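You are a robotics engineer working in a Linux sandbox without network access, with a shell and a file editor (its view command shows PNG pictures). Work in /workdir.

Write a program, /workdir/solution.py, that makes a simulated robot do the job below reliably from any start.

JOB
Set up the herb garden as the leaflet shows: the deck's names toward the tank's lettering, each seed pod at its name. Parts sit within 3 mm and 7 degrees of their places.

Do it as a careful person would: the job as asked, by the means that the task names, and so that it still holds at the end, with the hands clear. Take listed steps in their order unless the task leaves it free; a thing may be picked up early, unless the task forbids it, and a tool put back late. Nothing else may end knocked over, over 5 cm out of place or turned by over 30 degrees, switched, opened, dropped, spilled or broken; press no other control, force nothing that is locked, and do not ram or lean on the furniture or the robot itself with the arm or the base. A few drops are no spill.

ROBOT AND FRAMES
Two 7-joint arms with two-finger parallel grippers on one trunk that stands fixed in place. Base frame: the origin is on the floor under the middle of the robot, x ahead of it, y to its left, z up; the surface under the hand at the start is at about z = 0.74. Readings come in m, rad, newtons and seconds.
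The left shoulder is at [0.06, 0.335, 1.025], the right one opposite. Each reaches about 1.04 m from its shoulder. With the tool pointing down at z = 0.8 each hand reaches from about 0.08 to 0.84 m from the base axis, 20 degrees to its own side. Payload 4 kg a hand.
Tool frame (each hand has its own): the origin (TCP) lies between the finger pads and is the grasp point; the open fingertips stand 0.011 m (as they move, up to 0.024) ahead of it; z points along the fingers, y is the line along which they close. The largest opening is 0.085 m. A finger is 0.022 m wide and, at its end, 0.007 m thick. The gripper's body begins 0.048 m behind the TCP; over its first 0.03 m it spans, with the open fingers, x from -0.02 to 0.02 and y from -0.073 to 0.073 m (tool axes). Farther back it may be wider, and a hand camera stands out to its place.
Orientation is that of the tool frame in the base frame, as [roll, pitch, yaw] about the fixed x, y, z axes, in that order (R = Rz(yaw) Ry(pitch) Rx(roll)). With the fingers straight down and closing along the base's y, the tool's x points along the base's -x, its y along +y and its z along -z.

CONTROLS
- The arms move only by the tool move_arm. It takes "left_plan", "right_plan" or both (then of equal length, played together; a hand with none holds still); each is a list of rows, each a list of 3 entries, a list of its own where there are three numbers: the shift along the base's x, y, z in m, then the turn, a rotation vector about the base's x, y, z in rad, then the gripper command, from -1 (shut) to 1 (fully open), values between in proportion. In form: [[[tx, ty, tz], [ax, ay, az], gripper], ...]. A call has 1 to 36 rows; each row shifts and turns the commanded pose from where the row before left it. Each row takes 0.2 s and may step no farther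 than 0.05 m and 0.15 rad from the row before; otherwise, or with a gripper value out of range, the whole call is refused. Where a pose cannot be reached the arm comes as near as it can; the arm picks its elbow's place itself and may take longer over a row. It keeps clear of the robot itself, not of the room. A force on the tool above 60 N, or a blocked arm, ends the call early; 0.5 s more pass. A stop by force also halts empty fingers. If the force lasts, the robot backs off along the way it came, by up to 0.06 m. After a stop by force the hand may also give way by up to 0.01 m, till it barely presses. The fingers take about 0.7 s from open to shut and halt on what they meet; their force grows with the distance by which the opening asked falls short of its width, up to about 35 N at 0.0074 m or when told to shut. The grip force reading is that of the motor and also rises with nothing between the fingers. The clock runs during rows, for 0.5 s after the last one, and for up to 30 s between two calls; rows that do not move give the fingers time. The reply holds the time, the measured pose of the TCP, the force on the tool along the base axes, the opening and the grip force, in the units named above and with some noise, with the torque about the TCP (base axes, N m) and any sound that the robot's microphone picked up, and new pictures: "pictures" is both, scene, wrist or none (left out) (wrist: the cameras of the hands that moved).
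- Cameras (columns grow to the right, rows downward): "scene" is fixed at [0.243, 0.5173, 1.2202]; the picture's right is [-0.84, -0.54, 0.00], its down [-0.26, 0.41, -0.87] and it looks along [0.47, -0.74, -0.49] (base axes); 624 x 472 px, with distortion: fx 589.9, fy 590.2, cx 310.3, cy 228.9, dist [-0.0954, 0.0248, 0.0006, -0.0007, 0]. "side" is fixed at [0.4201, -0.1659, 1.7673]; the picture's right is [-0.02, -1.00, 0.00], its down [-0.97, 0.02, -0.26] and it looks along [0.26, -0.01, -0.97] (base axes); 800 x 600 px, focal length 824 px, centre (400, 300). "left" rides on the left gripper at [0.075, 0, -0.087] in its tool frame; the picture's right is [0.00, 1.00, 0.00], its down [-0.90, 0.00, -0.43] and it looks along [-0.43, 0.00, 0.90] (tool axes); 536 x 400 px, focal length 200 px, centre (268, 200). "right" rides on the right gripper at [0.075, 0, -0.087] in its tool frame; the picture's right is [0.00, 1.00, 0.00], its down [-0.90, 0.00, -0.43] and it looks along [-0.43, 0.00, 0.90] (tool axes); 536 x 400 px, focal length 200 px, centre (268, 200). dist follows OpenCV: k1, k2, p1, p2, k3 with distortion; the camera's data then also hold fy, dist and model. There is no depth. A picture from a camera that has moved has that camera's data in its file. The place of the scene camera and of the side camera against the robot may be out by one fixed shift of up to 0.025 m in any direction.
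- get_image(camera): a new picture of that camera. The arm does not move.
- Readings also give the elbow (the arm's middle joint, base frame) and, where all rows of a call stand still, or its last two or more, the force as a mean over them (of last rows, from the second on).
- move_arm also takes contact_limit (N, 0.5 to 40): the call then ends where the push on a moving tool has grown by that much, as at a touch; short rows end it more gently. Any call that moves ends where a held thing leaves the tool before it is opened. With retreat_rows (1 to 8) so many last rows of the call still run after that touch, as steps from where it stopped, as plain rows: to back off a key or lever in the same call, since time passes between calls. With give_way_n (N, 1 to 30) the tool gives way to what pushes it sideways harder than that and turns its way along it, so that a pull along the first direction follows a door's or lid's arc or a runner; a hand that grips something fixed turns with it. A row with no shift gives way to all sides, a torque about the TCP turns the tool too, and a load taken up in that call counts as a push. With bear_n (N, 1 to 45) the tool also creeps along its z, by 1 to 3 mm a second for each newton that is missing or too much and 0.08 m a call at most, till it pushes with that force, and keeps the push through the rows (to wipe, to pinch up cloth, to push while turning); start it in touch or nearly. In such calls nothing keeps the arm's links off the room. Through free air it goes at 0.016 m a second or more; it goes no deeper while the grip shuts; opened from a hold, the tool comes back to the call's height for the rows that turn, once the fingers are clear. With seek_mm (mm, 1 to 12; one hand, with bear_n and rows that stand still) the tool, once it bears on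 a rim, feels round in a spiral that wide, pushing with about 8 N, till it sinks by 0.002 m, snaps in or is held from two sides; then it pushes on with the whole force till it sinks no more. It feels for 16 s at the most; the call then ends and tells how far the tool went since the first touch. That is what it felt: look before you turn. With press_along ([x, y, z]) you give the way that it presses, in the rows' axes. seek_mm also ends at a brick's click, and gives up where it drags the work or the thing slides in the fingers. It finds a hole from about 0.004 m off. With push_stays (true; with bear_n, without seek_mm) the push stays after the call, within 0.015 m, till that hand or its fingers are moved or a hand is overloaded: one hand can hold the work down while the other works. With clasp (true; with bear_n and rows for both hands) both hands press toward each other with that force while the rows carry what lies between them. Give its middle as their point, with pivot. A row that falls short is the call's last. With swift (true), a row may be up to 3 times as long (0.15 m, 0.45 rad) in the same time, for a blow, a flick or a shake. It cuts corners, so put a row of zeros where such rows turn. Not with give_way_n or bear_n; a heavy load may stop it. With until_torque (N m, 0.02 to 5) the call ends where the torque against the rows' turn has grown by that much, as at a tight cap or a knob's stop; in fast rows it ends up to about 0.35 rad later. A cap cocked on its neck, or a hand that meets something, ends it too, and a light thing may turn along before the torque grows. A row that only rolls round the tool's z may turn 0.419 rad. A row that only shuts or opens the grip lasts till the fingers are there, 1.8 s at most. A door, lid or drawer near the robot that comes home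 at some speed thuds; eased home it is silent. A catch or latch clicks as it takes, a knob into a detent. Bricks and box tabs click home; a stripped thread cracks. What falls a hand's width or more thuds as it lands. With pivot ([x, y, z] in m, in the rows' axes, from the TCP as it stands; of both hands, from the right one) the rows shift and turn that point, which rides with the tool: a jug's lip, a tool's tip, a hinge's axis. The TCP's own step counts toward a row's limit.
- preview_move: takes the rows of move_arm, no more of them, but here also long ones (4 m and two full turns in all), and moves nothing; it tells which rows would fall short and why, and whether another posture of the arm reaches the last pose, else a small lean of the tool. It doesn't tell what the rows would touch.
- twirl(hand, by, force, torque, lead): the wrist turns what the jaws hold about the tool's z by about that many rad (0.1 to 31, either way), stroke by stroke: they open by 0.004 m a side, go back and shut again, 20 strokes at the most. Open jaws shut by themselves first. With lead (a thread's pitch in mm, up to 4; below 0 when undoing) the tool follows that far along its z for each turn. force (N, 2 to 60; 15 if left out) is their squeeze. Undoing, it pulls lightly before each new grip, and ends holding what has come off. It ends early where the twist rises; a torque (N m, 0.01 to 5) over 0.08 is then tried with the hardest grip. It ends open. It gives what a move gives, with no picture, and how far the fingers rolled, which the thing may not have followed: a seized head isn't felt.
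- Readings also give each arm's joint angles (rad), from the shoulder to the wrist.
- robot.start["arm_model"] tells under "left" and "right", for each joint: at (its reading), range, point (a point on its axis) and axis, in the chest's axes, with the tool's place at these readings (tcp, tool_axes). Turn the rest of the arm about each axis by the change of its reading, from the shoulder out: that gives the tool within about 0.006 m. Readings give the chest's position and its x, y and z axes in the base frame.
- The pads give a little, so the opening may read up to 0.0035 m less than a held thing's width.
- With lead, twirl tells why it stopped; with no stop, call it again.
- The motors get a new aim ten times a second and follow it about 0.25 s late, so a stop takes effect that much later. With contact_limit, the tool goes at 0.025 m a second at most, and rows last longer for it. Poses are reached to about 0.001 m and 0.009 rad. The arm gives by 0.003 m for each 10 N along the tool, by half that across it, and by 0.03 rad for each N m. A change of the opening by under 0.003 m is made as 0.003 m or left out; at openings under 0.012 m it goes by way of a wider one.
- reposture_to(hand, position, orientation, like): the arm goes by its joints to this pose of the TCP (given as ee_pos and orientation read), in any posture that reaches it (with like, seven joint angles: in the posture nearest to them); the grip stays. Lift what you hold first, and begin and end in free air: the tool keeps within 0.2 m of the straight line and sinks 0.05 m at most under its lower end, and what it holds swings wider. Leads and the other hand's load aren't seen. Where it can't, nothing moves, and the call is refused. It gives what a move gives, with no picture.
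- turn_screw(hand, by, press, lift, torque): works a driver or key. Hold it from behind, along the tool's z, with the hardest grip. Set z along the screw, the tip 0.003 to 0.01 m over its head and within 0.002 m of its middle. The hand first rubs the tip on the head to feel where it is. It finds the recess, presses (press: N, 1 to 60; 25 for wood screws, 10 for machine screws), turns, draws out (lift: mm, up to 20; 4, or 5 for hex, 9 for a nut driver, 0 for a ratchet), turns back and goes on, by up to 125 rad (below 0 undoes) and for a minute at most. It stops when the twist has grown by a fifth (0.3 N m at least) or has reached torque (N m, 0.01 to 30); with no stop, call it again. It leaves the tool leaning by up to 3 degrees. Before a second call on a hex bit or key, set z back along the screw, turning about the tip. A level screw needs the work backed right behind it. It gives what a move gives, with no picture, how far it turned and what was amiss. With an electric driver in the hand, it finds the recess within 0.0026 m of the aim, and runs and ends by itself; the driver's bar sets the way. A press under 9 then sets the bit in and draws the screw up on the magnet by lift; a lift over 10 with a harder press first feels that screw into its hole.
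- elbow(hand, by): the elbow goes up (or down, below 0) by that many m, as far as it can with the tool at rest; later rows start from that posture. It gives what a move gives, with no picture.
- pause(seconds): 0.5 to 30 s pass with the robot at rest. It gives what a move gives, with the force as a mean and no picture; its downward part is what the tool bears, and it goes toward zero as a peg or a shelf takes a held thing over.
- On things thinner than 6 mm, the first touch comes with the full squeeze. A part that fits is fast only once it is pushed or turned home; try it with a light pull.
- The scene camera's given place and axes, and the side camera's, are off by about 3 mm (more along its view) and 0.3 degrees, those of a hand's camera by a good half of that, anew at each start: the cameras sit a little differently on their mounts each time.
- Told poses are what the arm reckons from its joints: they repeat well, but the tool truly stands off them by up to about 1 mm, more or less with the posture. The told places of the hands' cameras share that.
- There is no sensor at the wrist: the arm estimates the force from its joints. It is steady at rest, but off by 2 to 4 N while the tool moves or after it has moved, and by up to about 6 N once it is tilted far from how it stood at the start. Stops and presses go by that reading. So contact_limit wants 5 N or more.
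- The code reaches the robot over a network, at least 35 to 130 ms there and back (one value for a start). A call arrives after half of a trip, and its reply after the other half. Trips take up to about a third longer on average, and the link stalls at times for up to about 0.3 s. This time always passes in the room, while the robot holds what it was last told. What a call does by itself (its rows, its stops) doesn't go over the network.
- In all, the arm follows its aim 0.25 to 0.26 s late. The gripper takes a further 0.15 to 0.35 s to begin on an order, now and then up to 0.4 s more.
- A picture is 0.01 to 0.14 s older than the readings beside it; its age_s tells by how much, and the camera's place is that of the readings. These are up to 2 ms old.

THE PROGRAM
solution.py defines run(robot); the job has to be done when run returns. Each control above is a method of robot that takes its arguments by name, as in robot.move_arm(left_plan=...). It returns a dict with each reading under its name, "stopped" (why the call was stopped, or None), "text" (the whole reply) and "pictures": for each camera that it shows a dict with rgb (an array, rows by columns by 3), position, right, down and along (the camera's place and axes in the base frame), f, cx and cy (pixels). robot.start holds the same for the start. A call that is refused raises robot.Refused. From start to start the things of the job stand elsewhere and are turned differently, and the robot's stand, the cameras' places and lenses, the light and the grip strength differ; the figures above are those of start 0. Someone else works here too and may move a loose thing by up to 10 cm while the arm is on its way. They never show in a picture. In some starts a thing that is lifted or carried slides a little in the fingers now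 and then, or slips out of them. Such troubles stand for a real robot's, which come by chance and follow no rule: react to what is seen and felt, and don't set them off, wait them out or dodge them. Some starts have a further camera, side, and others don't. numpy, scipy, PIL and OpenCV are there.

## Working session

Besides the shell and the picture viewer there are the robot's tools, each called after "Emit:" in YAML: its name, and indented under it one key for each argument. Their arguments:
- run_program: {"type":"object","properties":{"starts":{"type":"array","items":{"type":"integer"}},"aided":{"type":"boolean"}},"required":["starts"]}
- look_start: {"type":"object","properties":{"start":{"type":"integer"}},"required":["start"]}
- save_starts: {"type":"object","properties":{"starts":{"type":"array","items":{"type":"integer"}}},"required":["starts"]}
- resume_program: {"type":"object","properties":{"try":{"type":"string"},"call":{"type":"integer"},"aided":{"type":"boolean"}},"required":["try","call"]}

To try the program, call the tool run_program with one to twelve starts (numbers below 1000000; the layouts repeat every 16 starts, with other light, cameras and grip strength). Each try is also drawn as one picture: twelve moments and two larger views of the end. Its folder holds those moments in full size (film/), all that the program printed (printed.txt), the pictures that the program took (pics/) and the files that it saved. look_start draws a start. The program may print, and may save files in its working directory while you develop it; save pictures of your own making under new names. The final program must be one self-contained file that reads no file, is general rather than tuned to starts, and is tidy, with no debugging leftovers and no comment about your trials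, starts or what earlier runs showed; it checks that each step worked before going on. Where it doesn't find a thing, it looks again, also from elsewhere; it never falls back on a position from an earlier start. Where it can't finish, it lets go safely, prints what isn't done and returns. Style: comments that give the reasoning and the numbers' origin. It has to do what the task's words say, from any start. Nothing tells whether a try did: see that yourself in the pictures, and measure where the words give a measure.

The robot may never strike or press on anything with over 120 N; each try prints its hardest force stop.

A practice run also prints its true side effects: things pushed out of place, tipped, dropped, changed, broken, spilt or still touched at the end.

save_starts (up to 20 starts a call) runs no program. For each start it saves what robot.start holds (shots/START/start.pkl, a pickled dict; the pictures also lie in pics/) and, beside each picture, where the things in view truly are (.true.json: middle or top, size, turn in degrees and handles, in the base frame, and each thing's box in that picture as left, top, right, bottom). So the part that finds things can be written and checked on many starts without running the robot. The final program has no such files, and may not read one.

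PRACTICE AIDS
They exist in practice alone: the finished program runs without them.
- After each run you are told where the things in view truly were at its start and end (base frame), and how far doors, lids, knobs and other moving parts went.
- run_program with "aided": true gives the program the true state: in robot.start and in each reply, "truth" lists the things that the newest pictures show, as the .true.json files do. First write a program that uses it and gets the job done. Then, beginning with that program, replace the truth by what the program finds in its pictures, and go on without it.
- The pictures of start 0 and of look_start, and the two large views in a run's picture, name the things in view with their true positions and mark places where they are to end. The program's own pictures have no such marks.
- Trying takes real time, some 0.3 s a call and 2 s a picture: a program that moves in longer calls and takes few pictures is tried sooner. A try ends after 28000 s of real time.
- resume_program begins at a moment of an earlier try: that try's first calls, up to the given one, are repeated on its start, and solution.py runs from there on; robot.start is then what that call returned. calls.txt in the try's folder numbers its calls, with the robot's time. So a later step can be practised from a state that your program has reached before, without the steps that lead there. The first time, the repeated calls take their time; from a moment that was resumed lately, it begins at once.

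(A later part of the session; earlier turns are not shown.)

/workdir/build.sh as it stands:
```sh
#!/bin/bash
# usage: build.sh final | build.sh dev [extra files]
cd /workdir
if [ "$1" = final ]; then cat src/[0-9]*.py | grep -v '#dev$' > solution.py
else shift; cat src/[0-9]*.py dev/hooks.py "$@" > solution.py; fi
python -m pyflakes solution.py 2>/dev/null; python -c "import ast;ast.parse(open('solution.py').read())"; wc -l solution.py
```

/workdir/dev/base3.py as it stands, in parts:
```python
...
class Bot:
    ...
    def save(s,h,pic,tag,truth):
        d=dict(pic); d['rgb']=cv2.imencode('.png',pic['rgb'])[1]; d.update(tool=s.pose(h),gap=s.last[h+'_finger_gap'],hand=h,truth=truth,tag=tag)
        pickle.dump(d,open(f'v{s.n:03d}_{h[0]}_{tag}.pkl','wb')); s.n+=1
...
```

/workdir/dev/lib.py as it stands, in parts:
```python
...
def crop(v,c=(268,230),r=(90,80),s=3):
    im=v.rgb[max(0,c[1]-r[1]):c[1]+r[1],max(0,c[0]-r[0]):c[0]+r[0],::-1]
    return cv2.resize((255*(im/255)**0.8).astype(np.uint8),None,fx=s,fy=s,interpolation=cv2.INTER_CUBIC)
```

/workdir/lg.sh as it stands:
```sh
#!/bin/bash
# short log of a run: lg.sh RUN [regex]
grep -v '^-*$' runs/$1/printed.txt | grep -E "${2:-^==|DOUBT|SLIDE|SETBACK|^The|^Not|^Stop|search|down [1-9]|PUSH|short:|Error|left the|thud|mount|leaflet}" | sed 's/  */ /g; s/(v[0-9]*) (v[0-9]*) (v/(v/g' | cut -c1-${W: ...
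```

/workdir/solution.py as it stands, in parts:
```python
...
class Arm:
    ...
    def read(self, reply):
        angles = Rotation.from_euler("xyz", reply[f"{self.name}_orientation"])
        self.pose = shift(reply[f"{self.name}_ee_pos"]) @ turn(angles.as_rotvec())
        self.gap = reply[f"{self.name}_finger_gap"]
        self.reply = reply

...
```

```bash
cd /workdir && for s in 8 1; do echo == $s; W=190 ./lg.sh 031_start$s 'WALL|SHOVE|DOUBT|TOUCH|Error|search deck' | sed 's/ (v[0-9]*)//g'; done
```

```text
== 8
WALL thyme front 0 [661.2 -289.1 751.5 | 90.0 0.0 -166.2] room -0.5 none <[-0.5 0.1 0.5] yaw -166.2/-167 tilt 90.0/87 z 0.736>
== SHOVE thyme right cost 2.1 [661.2 -289.1 751.5 | 90.0 0.0 -166.2] az 360 lean 30 tw -26 st 0.432 [ 0. -52. 0.][0. 0. 0.] 251.3
 search deck m0.88 n400 seated <[-1.3 0.5 0.5] yaw -76.0/-76 tilt 0.0/0 z 0.793>
WALL thyme front 1 [671.9 -325.3 751.5 | 90.0 -0.0 -162.7] room -0.4 none <[-1.2 -0.5 0.5] yaw -162.7/-163 tilt 90.0/87 z 0.736>
== SHOVE thyme right cost -0.4 [671.9 -325.3 751.5 | 90.0 -0.0 -162.7] az 0 lean 15 tw -22 st 0.505 [ 13.5 -50.2 0. ][0. 0. 0.] 306.5
 search deck m0.85 n400 seated <[-1.4 0.5 0.5] yaw -76.1/-76 tilt 0.0/0 z 0.793>
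WALL thyme front 2 [703.1 -356.2 751.5 | 90.0 -0.0 -135.0] room 2.1 none <[-0.8 0.7 0.5] yaw -135.0/-136 tilt 90.0/87 z 0.736>
== SHOVE thyme right cost 3.0 [703.1 -356.2 751.5 | 90.0 -0.0 -135.0] az 90 lean 30 tw 80 st 0.680 [-36.8 36.8 0. ][0. 0. 0.] 388.9
 ! right 411.1 TOUCH20 []
 search deck m0.86 n403 seated <[-1.4 0.5 0.5] yaw -76.0/-76 tilt 0.0/0 z 0.793>
WALL thyme front 3 [705.8 -336.7 751.5 | 90.0 0.0 -108.5] room 4.6 none <[-0.8 -0.2 0.5] yaw -108.5/-113 tilt 90.0/87 z 0.736>
== SHOVE thyme right cost 5.8 [705.8 -336.7 751.5 | 90.0 0.0 -108.5] az 90 lean 15 tw 75 st 0.671 [-52. 0. 0.][0. 0. 0.] 437.9
 search deck m0.86 n403 seated <[-1.3 0.5 0.5] yaw -76.0/-76 tilt 0.0/0 z 0.793>
WALL thyme front 4 [653.8 -336.0 751.5 | 90.0 -0.0 -117.6] room 17.4 GRIP <[-0.4 0.1 0.5] yaw -117.6/-120 tilt 90.0/87 z 0.736>
 ! right 517.2 TOUCH36 []
WALL freed thyme
WALL dill front 0 [621.1 -125.6 740.0 | 0.0 -0.0 0.0] room -0.7 none <[-0.9 0.4 -0.1] yaw 0.0/-65 tilt 0.0/1 z 0.74>
== SHOVE dill right cost 0.6 [621.1 -125.6 740.0 | 0.0 -0.0 0.0] az 30 lean 30 tw -1 st 0.429 [-13.5 50.2 0. ][0. 0. 0.] 616.1
 search deck m0.87 n405 seated <[-1.2 0.9 0.5] yaw -76.0/-76 tilt 0.0/0 z 0.793>
WALL dill front 1 [613.8 -96.6 740.0 | -0.0 0.0 0.0] room -0.6 none <[-1.2 0.4 -0.1] yaw 0.0/-55 tilt 0.0/0 z 0.74>
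== SHOVE dill right cost -0.4 [613.8 -96.6 740.0 | -0.0 0.0 0.0] az 30 lean 30 tw -4 st 0.429 [-13.5 50.2 0. ][0. 0. 0.] 675.2
 search deck m0.88 n404 seated <[-1.3 0.9 0.5] yaw -76.0/-76 tilt 0.0/0 z 0.793>
WALL dill front 2 [606.3 -66.5 740.0 | 0.0 0.0 -0.0] room -0.6 none <[-0.7 0.5 -0.1] yaw -0.0/-57 tilt 0.0/0 z 0.74>
== SHOVE dill right cost -1.3 [606.3 -66.5 740.0 | 0.0 0.0 -0.0] az 0 lean 15 tw -36 st 0.513 [-13.5 50.2 0. ][0. 0. 0.] 761.2
 search deck m0.87 n404 seated <[-1.3 1. 0.5] yaw -76.0/-76 tilt 0.0/0 z 0.793>
WALL dill front 3 [603.5 -49.7 740.0 | -0.0 -0.0 -0.0] room -0.6 GRIP <[-0.5 0.3 -0.1] yaw -0.0/-46 tilt 0.0/3 z 0.74>
WALL freed dill
WALL dome front 0 [637.5 -258.1 761.6 | 90.0 -0.0 -166.9] room 4.6 none <[-0.6 0.6 -0.4] yaw -166.9/13 tilt 90.0/90 z 0.732>
== SHOVE dome right cost -3.2 [637.5 -258.1 761.6 | 90.0 -0.0 -166.9] az 30 lean 15 tw 0 st 0.499 [ 13.5 -50.2 0. ][0. 0. 0.] 988.8
 search deck m0.85 n402 seated <[-0.7 1.2 0.5] yaw -76.3/-77 tilt 0.0/0 z 0.793>
WALL dome front 1 [648.4 -277.7 761.6 | 90.0 0.0 -154.0] room -0.4 none <[-0.6 0.6 -0.4] yaw -154.0/27 tilt 90.0/90 z 0.735>
== SHOVE dome right cost -3.3 [648.4 -277.7 761.6 | 90.0 0.0 -154.0] az 30 lean 15 tw 2 st 0.501 [ 13.5 -50.2 0. ][0. 0. 0.] 1048.7
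 search deck m0.86 n401 seated <[-0.7 1.2 0.5] yaw -76.3/-77 tilt 0.0/0 z 0.793>
WALL dome front 2 [654.1 -296.7 761.6 | 90.0 0.0 -148.0] room -0.8 none <[-0.5 0.7 -0.4] yaw -148.0/31 tilt 90.0/89 z 0.739>
== SHOVE dome right cost -4.1 [654.1 -296.7 761.6 | 90.0 0.0 -148.0] az 0 lean 15 tw -25 st 0.498 [ 13.5 -50.2 0. ][0. 0. 0.] 1106.7
 search deck m0.85 n400 seated <[-0.7 1.2 0.5] yaw -76.3/-77 tilt 0.0/0 z 0.793>
WALL dome front 3 [662.8 -326.7 761.6 | 90.0 0.0 -146.0] room 2.6 none <[-0.3 0.4 -0.4] yaw -146.0/33 tilt 90.0/90 z 0.734>
== SHOVE dome right cost -5.0 [662.8 -326.7 761.6 | 90.0 0.0 -146.0] az 30 lean 15 tw 7 st 0.506 [ 13.5 -50.2 0. ][0. 0. 0.] 1161.8
 ! right 1191.6 TOUCH21 []
 search deck m0.86 n403 seated <[-0.7 1.4 0.5] yaw -76.3/-77 tilt 0.0/0 z 0.793>
WALL dome front 4 [673.6 -352.0 761.6 | 90.0 -0.0 -148.6] room 4.4 none <[ 0.2 0.5 -0.4] yaw -148.6/31 tilt 90.0/89 z 0.733>
== SHOVE dome right cost -4.7 [673.6 -352.0 761.6 | 90.0 -0.0 -148.6] az 90 lean 15 tw 78 st 0.646 [-36.8 36.8 0. ][0. 0. 0.] 1215.0
 search deck m0.85 n403 seated <[-0.8 1.2 0.5] yaw -76.3/-77 tilt 0.0/0 z 0.793>
WALL dome front 5 [644.0 -277.7 776.3 | -180.0 0.0 -0.0] room 3.3 GRIP <[-1. 0.3 0.2] yaw -0.0/3 tilt 180.0/180 z 0.74>
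WALL freed dome
== 1
WALL basket front 0 [644.6 -275.6 752.4 | 78.0 -0.0 -167.4] room -0.4 none <[ 0.5 -0.4 0.4] yaw -167.4/19 tilt 78.0/79 z 0.728>
== SHOVE basket right cost 0.5 [644.6 -275.6 752.4 | 78.0 -0.0 -167.4] az 0 lean 15 tw -18 st 0.506 [-13.5 50.2 0. ][0. 0. 0.] 246.6
 search deck m0.80 n395 seated <[-0.3 -0.7 0.5] yaw -77.2/-77 tilt 0.0/0 z 0.793>
WALL basket front 1 [634.7 -233.7 752.4 | 78.0 0.0 -168.6] room -0.9 none <[ 0. -0.4 0.4] yaw -168.6/18 tilt 78.0/79 z 0.728>
== SHOVE basket right cost 0.5 [634.7 -233.7 752.4 | 78.0 0.0 -168.6] az 0 lean 15 tw -22 st 0.501 [-13.5 50.2 0. ][0. 0. 0.] 305.7
 ! right 342.2 TOUCH3 []
 search deck m0.84 n401 seated <[-0.4 -0.7 0.5] yaw -77.2/-77 tilt 0.0/0 z 0.793>
WALL basket front 2 [634.6 -233.8 752.4 | 78.0 -0.0 -168.8] room -0.9 none <[ 0. -0.5 0.4] yaw -168.8/18 tilt 78.0/79 z 0.728>
== SHOVE basket right cost 0.5 [634.6 -233.8 752.4 | 78.0 -0.0 -168.8] az 0 lean 15 tw -22 st 0.501 [-13.5 50.2 0. ][0. 0. 0.] 360.6
 search deck m0.83 n400 seated <[-0.3 -0.7 0.5] yaw -77.2/-77 tilt 0.0/0 z 0.793>
WALL basket front 3 [626.8 -197.3 752.4 | 78.0 -0.0 -168.3] room -1.0 none <[ 0. -1. 0.4] yaw -168.3/18 tilt 78.0/79 z 0.728>
== SHOVE basket right cost 0.1 [626.8 -197.3 752.4 | 78.0 -0.0 -168.3] az 0 lean 15 tw -35 st 0.507 [ 0. -52. 0.][0. 0. 0.] 418.3
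 ! right 456.6 TOUCH5 []
 search deck m0.83 n400 seated <[-0.3 -0.7 0.5] yaw -77.2/-77 tilt 0.0/0 z 0.793>
WALL basket front 4 [627.3 -197.6 752.4 | 78.0 0.0 -167.4] room -0.8 none <[ 0.2 -0.4 0.4] yaw -167.4/19 tilt 78.0/79 z 0.728>
== SHOVE basket right cost 0.1 [627.3 -197.6 752.4 | 78.0 0.0 -167.4] az 0 lean 15 tw -35 st 0.507 [ 0. -52. 0.][0. 0. 0.] 475.0
 search deck m0.82 n401 seated <[-0.2 -0.7 0.5] yaw -77.2/-77 tilt 0.0/0 z 0.793>
WALL basket front 5 [640.7 -228.0 752.4 | 78.0 -0.0 -145.1] room -0.0 none <[ 0. -0.7 0.4] yaw -145.1/41 tilt 78.0/79 z 0.728>
== SHOVE basket right cost -0.5 [640.7 -228.0 752.4 | 78.0 -0.0 -145.1] az 30 lean 15 tw 7 st 0.508 [-26. 45. 0.][0. 0. 0.] 532.2
 ! right 570.5 TOUCH7 []
 search deck m0.82 n401 seated <[-0.4 -0.6 0.5] yaw -77.2/-77 tilt 0.0/0 z 0.793>
WALL basket front 6 [634.9 -217.4 752.4 | 78.0 0.0 -154.7] room 2.6 none <[-0.1 -0.5 0.4] yaw -154.7/32 tilt 78.0/79 z 0.728>
== SHOVE basket right cost -0.7 [634.9 -217.4 752.4 | 78.0 0.0 -154.7] az 30 lean 30 tw 6 st 0.434 [-13.5 50.2 0. ][0. 0. 0.] 589.6
 search deck m0.83 n402 seated <[-0.4 -0.7 0.5] yaw -77.2/-77 tilt 0.0/0 z 0.793>
WALL basket front 7 [621.0 -184.5 752.4 | 78.0 0.0 -172.6] room -0.9 none <[-0.4 -0.9 0.4] yaw -172.6/14 tilt 78.0/79 z 0.728>
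== SHOVE basket right cost -0.6 [621.0 -184.5 752.4 | 78.0 0.0 -172.6] az 0 lean 15 tw -36 st 0.512 [ 0. -52. 0.][0. 0. 0.] 650.3
 ! right 689.2 TOUCH12 []
 search deck m0.84 n401 seated <[-0.4 -0.5 0.5] yaw -77.2/-77 tilt 0.0/0 z 0.793>
 DOUBT dome m0.23 n36 <[ 0.4 -8. 0.2] yaw -0.0/-105 tilt 0.0/0 z 0.74>
WALL dome leaflet 0 [778.5 -356.3 740.0 | -0.0 0.0 0.0] room 25.9 GRIP <[ 0.5 -0.3 0.2] yaw 0.0/-105 tilt 0.0/0 z 0.74>
WALL freed dome
```

```bash
cd /workdir && ./build.sh final && python3 -c "import ast;ast.parse(open('solution.py').read());print('ok')" && wc solution.py && awk 'length>120' solution.py | head && python3 /tmp/unused.py; grep -n "note(\|#dev\|truth\|open(" solution.py | head -20
```

```text
1804 solution.py
ok
 1804 12129 89773 solution.py
unused def run
```

Emit:
run_program:
  starts: [500,501,502,503,504,505]

```text
start 500: the program ran to its end; ended at 805 s after 568 calls; force stops 0; side effects: none; picture: runs/032_start500/film.png
truly, at the start (base frame, m): garden tank middle [0.713, -0.161, 0.77], turned -92.0 degrees; water pump middle [0.52, 0.098, 0.763], turned -82.0 degrees; planting deck middle [0.525, -0.141, 0.754], turned -95.0 degrees; grow basket middle [0.642, 0.029, 0.759], turned -82.0 degrees; basil pod middle [0.55, -0.476, 0.764], turned -121.0 degrees; grow dome middle [0.612, -0.357, 0.758], turned -104.0 degrees; grow basket middle [0.675, 0.101, 0.759], turned -105.0 degrees; dill pod middle [0.528, -0.339, 0.764], turned -90.0 degrees; grow dome middle [0.768, -0.443, 0.758], turned -80.0 degrees; grow basket middle [0.725, 0.028, 0.759], turned -103.0 degrees; chive pod middle [0.455, -0.364, 0.764], turned -100.0 degrees; grow dome middle [0.783, -0.36, 0.758], turned -96.0 degrees;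 grow basket middle [0.835, 0.106, 0.759], turned -81.0 degrees; thyme pod middle [0.64, -0.436, 0.764], turned -61.0 degrees; grow dome middle [0.709, -0.364, 0.758], turned -94.0 degrees; lamp post middle [0.575, 0.11, 0.747], turned 8.0 degrees
truly, at the end (base frame, m): garden tank middle [0.713, -0.161, 0.77], turned -92.0 degrees; water pump middle [0.701, -0.16, 0.767], turned -92.0 degrees; planting deck middle [0.7, -0.16, 0.807], turned -92.0 degrees; grow basket middle [0.703, -0.257, 0.795], turned -100.0 degrees; basil pod middle [0.71, -0.061, 0.804], turned -89.0 degrees; grow dome middle [0.704, -0.258, 0.822], turned -90.0 degrees; grow basket middle [0.706, -0.2, 0.795], turned -77.0 degrees; dill pod middle [0.708, -0.119, 0.804], turned -77.0 degrees; grow dome middle [0.708, -0.119, 0.822], turned -37.0 degrees; grow basket middle [0.708, -0.119, 0.795], turned -90.0 degrees; chive pod middle [0.706, -0.199, 0.804], turned -88.0 degrees; grow dome middle [0.709, -0.062, 0.822], turned -38.0 degrees; grow basket middle [0.71, -0.062, 0.795], turned -126.0 degrees; thyme pod middle [0.703, -0.257, 0.804], turned -50.0 degrees; grow dome middle [0.706, -0.2, 0.822], turned -80.0 degrees; lamp post middle [0.768, -0.162, 0.845], turned -92.0 degrees
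The pump: things aren't where they were.
The garden is set up.

start 501: the program ran to its end; ended at 860 s after 582 calls; force stops 0; side effects: none; picture: runs/032_start501/film.png
truly, at the start (base frame, m): garden tank middle [0.7, -0.168, 0.77], turned -97.0 degrees; water pump middle [0.466, 0.05, 0.763], turned -64.0 degrees; planting deck middle [0.5, -0.175, 0.754], turned -86.0 degrees; grow basket middle [0.647, 0.045, 0.759], turned -79.0 degrees; basil pod middle [0.466, -0.412, 0.764], turned -88.0 degrees; grow dome middle [0.61, -0.373, 0.758], turned -88.0 degrees; grow basket middle [0.797, 0.07, 0.759], turned -62.0 degrees; dill pod middle [0.54, -0.343, 0.764], turned -80.0 degrees; grow dome middle [0.578, -0.471, 0.758], turned -83.0 degrees; grow basket middle [0.714, 0.064, 0.759], turned -87.0 degrees; chive pod middle [0.439, -0.355, 0.764], turned -106.0 degrees; grow dome middle [0.773, -0.369, 0.758], turned -87.0 degrees; grow basket middle [0.646, 0.127, 0.759], turned -123.0 degrees; thyme pod middle [0.509, -0.437, 0.764], turned -90.0 degrees; grow dome middle [0.66, -0.445, 0.758], turned -83.0 degrees; lamp post middle [0.53, 0.088, 0.747], turned 7.0 degrees
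truly, at the end (base frame, m): garden tank middle [0.7, -0.168, 0.77], turned -97.0 degrees; water pump middle [0.688, -0.167, 0.767], turned -97.0 degrees; planting deck middle [0.688, -0.166, 0.807], turned -97.0 degrees; grow basket middle [0.681, -0.265, 0.795], turned -99.0 degrees; basil pod middle [0.706, -0.07, 0.804], turned -50.0 degrees; grow dome middle [0.688, -0.207, 0.822], turned -79.0 degrees; grow basket middle [0.706, -0.07, 0.795], turned -83.0 degrees; dill pod middle [0.7, -0.127, 0.804], turned -57.0 degrees; grow dome middle [0.68, -0.266, 0.822], turned -60.0 degrees; grow basket middle [0.7, -0.127, 0.795], turned -64.0 degrees; chive pod middle [0.689, -0.207, 0.804], turned -80.0 degrees; grow dome middle [0.706, -0.07, 0.822], turned -87.0 degrees; grow basket middle [0.688, -0.207, 0.795], turned -115.0 degrees; thyme pod middle [0.681, -0.266, 0.804], turned -64.0 degrees; grow dome middle [0.7, -0.126, 0.822], turned -99.0 degrees; lamp post middle [0.755, -0.176, 0.845], turned 83.0 degrees
The dome: it isn't between the fingers.
The dome: it left the fingers.
The garden is set up.

start 502: the program ran to its end; ended at 741 s after 531 calls; force stops 0; side effects: none; picture: runs/032_start502/film.png
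truly, at the start (base frame, m): garden tank middle [0.72, -0.154, 0.77], turned -121.0 degrees; water pump middle [0.462, 0.066, 0.763], turned -111.0 degrees; planting deck middle [0.498, -0.144, 0.754], turned -90.0 degrees; grow basket middle [0.634, 0.035, 0.759], turned -89.0 degrees; basil pod middle [0.551, -0.467, 0.764], turned -97.0 degrees; grow dome middle [0.614, -0.36, 0.758], turned -109.0 degrees; grow basket middle [0.652, 0.094, 0.759], turned -77.0 degrees; dill pod middle [0.555, -0.347, 0.764], turned -89.0 degrees; grow dome middle [0.639, -0.464, 0.758], turned -96.0 degrees; grow basket middle [0.78, 0.036, 0.759], turned -66.0 degrees; chive pod middle [0.46, -0.375, 0.764], turned -110.0 degrees; grow dome middle [0.698, -0.363, 0.758], turned -90.0 degrees; grow basket middle [0.721, 0.113, 0.759], turned -108.0 degrees; thyme pod middle [0.552, -0.392, 0.764], turned -105.0 degrees; grow dome middle [0.779, -0.424, 0.758], turned -102.0 degrees; lamp post middle [0.562, 0.145, 0.747], turned 9.0 degrees
truly, at the end (base frame, m): garden tank middle [0.72, -0.154, 0.77], turned -121.0 degrees; water pump middle [0.709, -0.148, 0.767], turned -121.0 degrees; planting deck middle [0.709, -0.148, 0.807], turned -121.0 degrees; grow basket middle [0.664, -0.235, 0.795], turned -104.0 degrees; basil pod middle [0.764, -0.067, 0.804], turned -68.0 degrees; grow dome middle [0.664, -0.235, 0.822], turned -95.0 degrees; grow basket middle [0.693, -0.185, 0.795], turned -76.0 degrees; dill pod middle [0.735, -0.116, 0.804], turned -78.0 degrees; grow dome middle [0.694, -0.186, 0.822], turned -67.0 degrees; grow basket middle [0.765, -0.067, 0.795], turned -66.0 degrees; chive pod middle [0.693, -0.186, 0.804], turned -95.0 degrees; grow dome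 middle [0.736, -0.117, 0.822], turned -76.0 degrees; grow basket middle [0.735, -0.116, 0.795], turned -105.0 degrees; thyme pod middle [0.664, -0.235, 0.804], turned -88.0 degrees; grow dome middle [0.765, -0.067, 0.822], turned -72.0 degrees; lamp post middle [0.767, -0.182, 0.845], turned 59.0 degrees
The garden is set up.

start 503: the program ran to its end; ended at 844 s after 609 calls; force stops 0; side effects: none; picture: runs/032_start503/film.png
truly, at the start (base frame, m): garden tank middle [0.7, -0.185, 0.77], turned -91.0 degrees; water pump middle [0.504, 0.059, 0.763], turned -79.0 degrees; planting deck middle [0.529, -0.169, 0.754], turned -80.0 degrees; grow basket middle [0.653, 0.041, 0.759], turned -103.0 degrees; basil pod middle [0.451, -0.382, 0.764], turned -98.0 degrees; grow dome middle [0.613, -0.363, 0.758], turned -83.0 degrees; grow basket middle [0.645, 0.144, 0.759], turned -80.0 degrees; dill pod middle [0.526, -0.343, 0.764], turned -100.0 degrees; grow dome middle [0.619, -0.443, 0.758], turned -76.0 degrees; grow basket middle [0.739, 0.058, 0.759], turned -81.0 degrees; chive pod middle [0.475, -0.339, 0.764], turned -91.0 degrees; grow dome middle [0.742, -0.368, 0.758], turned -97.0 degrees; grow basket middle [0.818, 0.076, 0.759], turned -62.0 degrees; thyme pod middle [0.541, -0.407, 0.764], turned -75.0 degrees; grow dome middle [0.752, -0.466, 0.758], turned -93.0 degrees; lamp post middle [0.578, 0.137, 0.747], turned -10.0 degrees
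truly, at the end (base frame, m): garden tank middle [0.7, -0.185, 0.77], turned -91.0 degrees; water pump middle [0.687, -0.184, 0.767], turned -91.0 degrees; planting deck middle [0.687, -0.185, 0.807], turned -91.0 degrees; grow basket middle [0.691, -0.283, 0.795], turned -105.0 degrees; basil pod middle [0.694, -0.088, 0.804], turned -71.0 degrees; grow dome middle [0.691, -0.283, 0.822], turned -83.0 degrees; grow basket middle [0.692, -0.225, 0.795], turned -66.0 degrees; dill pod middle [0.694, -0.144, 0.804], turned -71.0 degrees; grow dome middle [0.692, -0.225, 0.822], turned -62.0 degrees; grow basket middle [0.694, -0.144, 0.795], turned -38.0 degrees; chive pod middle [0.692, -0.224, 0.804], turned -74.0 degrees; grow dome middle [0.694, -0.144, 0.822], turned -113.0 degrees; grow basket middle [0.694, -0.088, 0.795], turned -91.0 degrees; thyme pod middle [0.691, -0.283, 0.804], turned -62.0 degrees; grow dome middle [0.694, -0.087, 0.822], turned -64.0 degrees; lamp post middle [0.755, -0.186, 0.845], turned -91.0 degrees
The dome: the jaws didn't close on it as they should.
The dome: the right arm didn't get where it was sent.
The garden is set up.

start 504: the program ran to its end; ended at 797 s after 567 calls; force stops 0; side effects: none; picture: runs/032_start504/film.png
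truly, at the start (base frame, m): garden tank middle [0.713, -0.166, 0.77], turned -76.0 degrees; water pump middle [0.462, 0.039, 0.763], turned -95.0 degrees; planting deck middle [0.493, -0.175, 0.754], turned -91.0 degrees; grow basket middle [0.794, 0.023, 0.759], turned -86.0 degrees; basil pod middle [0.46, -0.429, 0.764], turned -94.0 degrees; grow dome middle [0.598, -0.364, 0.758], turned -50.0 degrees; grow basket middle [0.649, 0.06, 0.759], turned -112.0 degrees; dill pod middle [0.536, -0.354, 0.764], turned -74.0 degrees; grow dome middle [0.586, -0.457, 0.758], turned -87.0 degrees; grow basket middle [0.847, -0.024, 0.759], turned -88.0 degrees; chive pod middle [0.483, -0.351, 0.764], turned -96.0 degrees; grow dome middle [0.738, -0.369, 0.758], turned -83.0 degrees; grow basket middle [0.613, 0.168, 0.759], turned -114.0 degrees; thyme pod middle [0.651, -0.444, 0.764], turned -78.0 degrees; grow dome middle [0.757, -0.445, 0.758], turned -57.0 degrees; lamp post middle [0.52, 0.087, 0.747], turned 9.0 degrees
truly, at the end (base frame, m): garden tank middle [0.713, -0.166, 0.77], turned -76.0 degrees; water pump middle [0.7, -0.168, 0.767], turned -76.0 degrees; planting deck middle [0.7, -0.168, 0.807], turned -76.0 degrees; grow basket middle [0.697, -0.128, 0.795], turned -120.0 degrees; basil pod middle [0.684, -0.071, 0.804], turned -65.0 degrees; grow dome middle [0.729, -0.261, 0.822], turned -37.0 degrees; grow basket middle [0.729, -0.261, 0.795], turned -141.0 degrees; dill pod middle [0.697, -0.127, 0.804], turned -58.0 degrees; grow dome middle [0.716, -0.205, 0.822], turned -70.0 degrees; grow basket middle [0.683, -0.071, 0.795], turned -60.0 degrees; chive pod middle [0.716, -0.206, 0.804], turned -81.0 degrees; grow dome middle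 [0.697, -0.127, 0.822], turned -53.0 degrees; grow basket middle [0.716, -0.205, 0.795], turned -99.0 degrees; thyme pod middle [0.728, -0.26, 0.804], turned -65.0 degrees; grow dome middle [0.684, -0.07, 0.822], turned -13.0 degrees; lamp post middle [0.766, -0.152, 0.845], turned 104.0 degrees
The dome: it isn't between the fingers.
The garden is set up.

start 505: the program ran to its end; ended at 779 s after 543 calls; force stops 0; side effects: none; picture: runs/032_start505/film.png
truly, at the start (base frame, m): garden tank middle [0.698, -0.134, 0.77], turned -90.0 degrees; water pump middle [0.535, 0.083, 0.763], turned -103.0 degrees; planting deck middle [0.532, -0.142, 0.754], turned -80.0 degrees; grow basket middle [0.659, 0.062, 0.759], turned -100.0 degrees; basil pod middle [0.452, -0.396, 0.764], turned -75.0 degrees; grow dome middle [0.603, -0.34, 0.758], turned -117.0 degrees; grow basket middle [0.667, 0.137, 0.759], turned -91.0 degrees; dill pod middle [0.526, -0.347, 0.764], turned -83.0 degrees; grow dome middle [0.62, -0.441, 0.758], turned -81.0 degrees; grow basket middle [0.718, 0.046, 0.759], turned -88.0 degrees; chive pod middle [0.448, -0.342, 0.764], turned -77.0 degrees; grow dome middle [0.72, -0.323, 0.758], turned -108.0 degrees; grow basket middle [0.779, 0.095, 0.759], turned -119.0 degrees; thyme pod middle [0.526, -0.449, 0.764], turned -89.0 degrees; grow dome middle [0.696, -0.44, 0.758], turned -73.0 degrees; lamp post middle [0.599, 0.141, 0.747], turned 1.0 degrees
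truly, at the end (base frame, m): garden tank middle [0.698, -0.134, 0.77], turned -90.0 degrees; water pump middle [0.686, -0.134, 0.767], turned -90.0 degrees; planting deck middle [0.685, -0.134, 0.807], turned -90.0 degrees; grow basket middle [0.691, -0.232, 0.795], turned -102.0 degrees; basil pod middle [0.692, -0.036, 0.804], turned -45.0 degrees; grow dome middle [0.692, -0.232, 0.822], turned -103.0 degrees; grow basket middle [0.692, -0.093, 0.795], turned -62.0 degrees; dill pod middle [0.692, -0.094, 0.804], turned -51.0 degrees; grow dome middle [0.692, -0.173, 0.822], turned -52.0 degrees; grow basket middle [0.691, -0.173, 0.795], turned -102.0 degrees; chive pod middle [0.692, -0.173, 0.804], turned -64.0 degrees; grow dome middle [0.691, -0.036, 0.822], turned -108.0 degrees; grow basket middle [0.691, -0.036, 0.795], turned -150.0 degrees; thyme pod middle [0.691, -0.232, 0.804], turned -58.0 degrees; grow dome middle [0.692, -0.093, 0.822], turned -43.0 degrees; lamp post middle [0.753, -0.134, 0.845], turned -90.0 degrees
The garden is set up.
```

View /workdir/runs/032_start503/film.png

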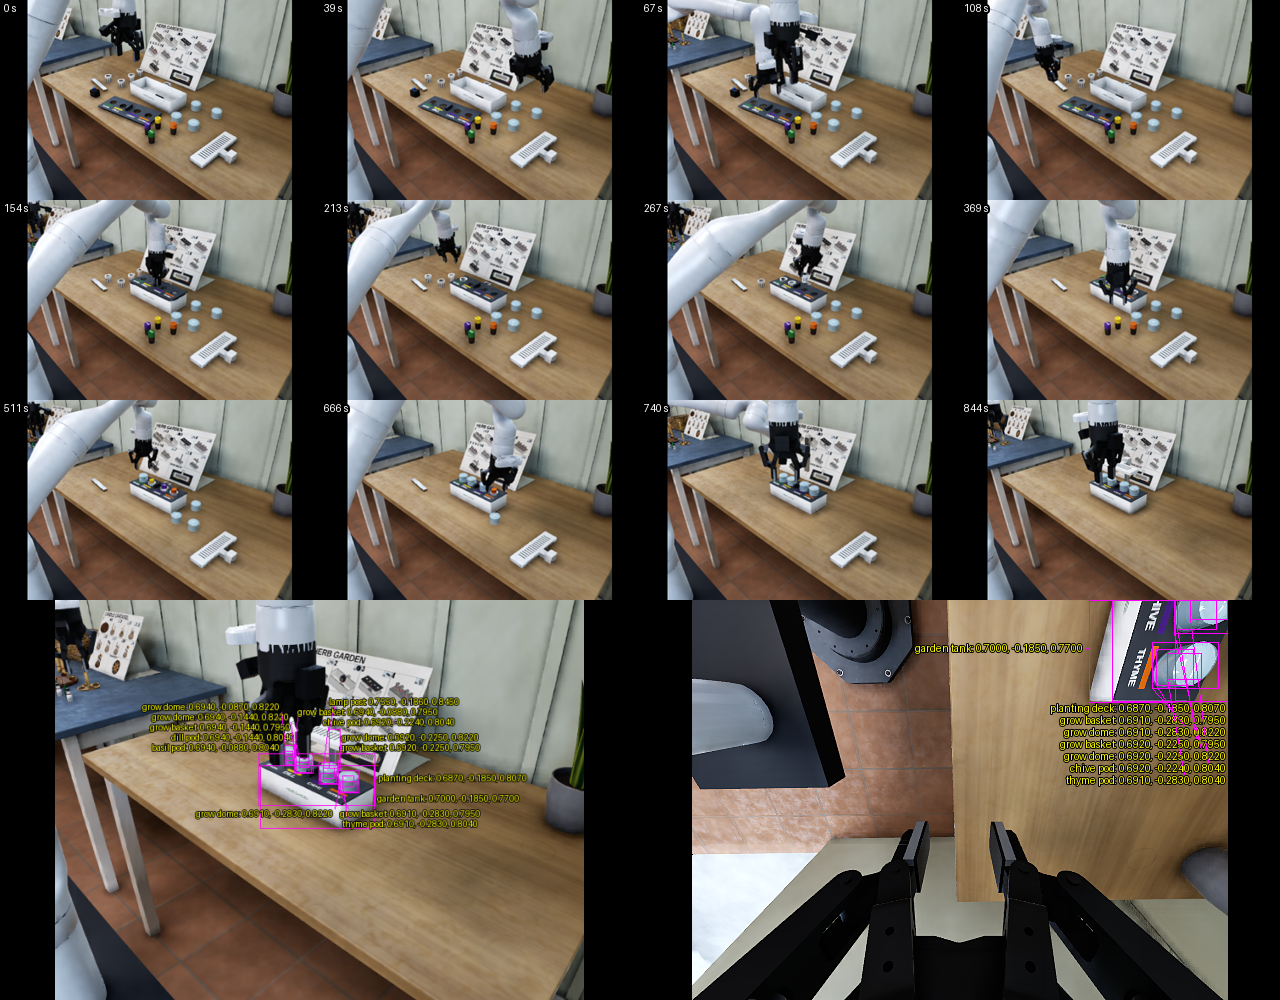

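```bash
cd /workdir && ls runs/032_start503 runs/032_start503/film; cat runs/032_start503/printed.txt
```

```text
runs/032_start503:
calls.txt
film
film.png
pics
printed.txt
solution.py

runs/032_start503/film:
00_0s.png
01_39s.png
02_67s.png
03_108s.png
04_154s.png
05_213s.png
06_267s.png
07_369s.png
08_511s.png
09_666s.png
10_740s.png
11_844s.png
The dome: the jaws didn't close on it as they should.
The dome: the right arm didn't get where it was sent.
The garden is set up.
```

```bash
cd /workdir && cat > /tmp/ends.py <<'E'
import sys,glob
from PIL import Image, ImageDraw
run=sys.argv[1]
ds=sorted(glob.glob(f'runs/{run}_start*'))
ims=[]
for d in ds:
    f=sorted(glob.glob(d+'/film/*.png'))[-1]
    im=Image.open(f).convert('RGB'); W,H=im.size
    c=im.crop((int(W*.25),int(H*.1),int(W*.8),int(H*.7))).resize((440,364),Image.LANCZOS)
    ImageDraw.Draw(c).text((4,4),d[-8:],fill=(255,255,0))
    ims.append(c)
n=3
M=Image.new('RGB',(440*n,364*((len(ims)+n-1)//n)))
for i,c in enumerate(ims): M.paste(c,(440*(i%n),364*(i//n)))
M.save('/tmp/ends.png'); print(M.size, W,H)
E
python3 /tmp/ends.py 032; head -5 runs/032_start503/calls.txt | cut -c1-300; grep -n -i "stopp\|short\|refus" runs/032_start503/calls.txt | cut -c1-260 | head -20
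```

```text
(1320, 728) 640 400
1 7.6 s reposture_to
2 15.2 s reposture_to
3 15.2 s preview_move
4 17.5 s move_arm
5 18.2 s move_arm
```

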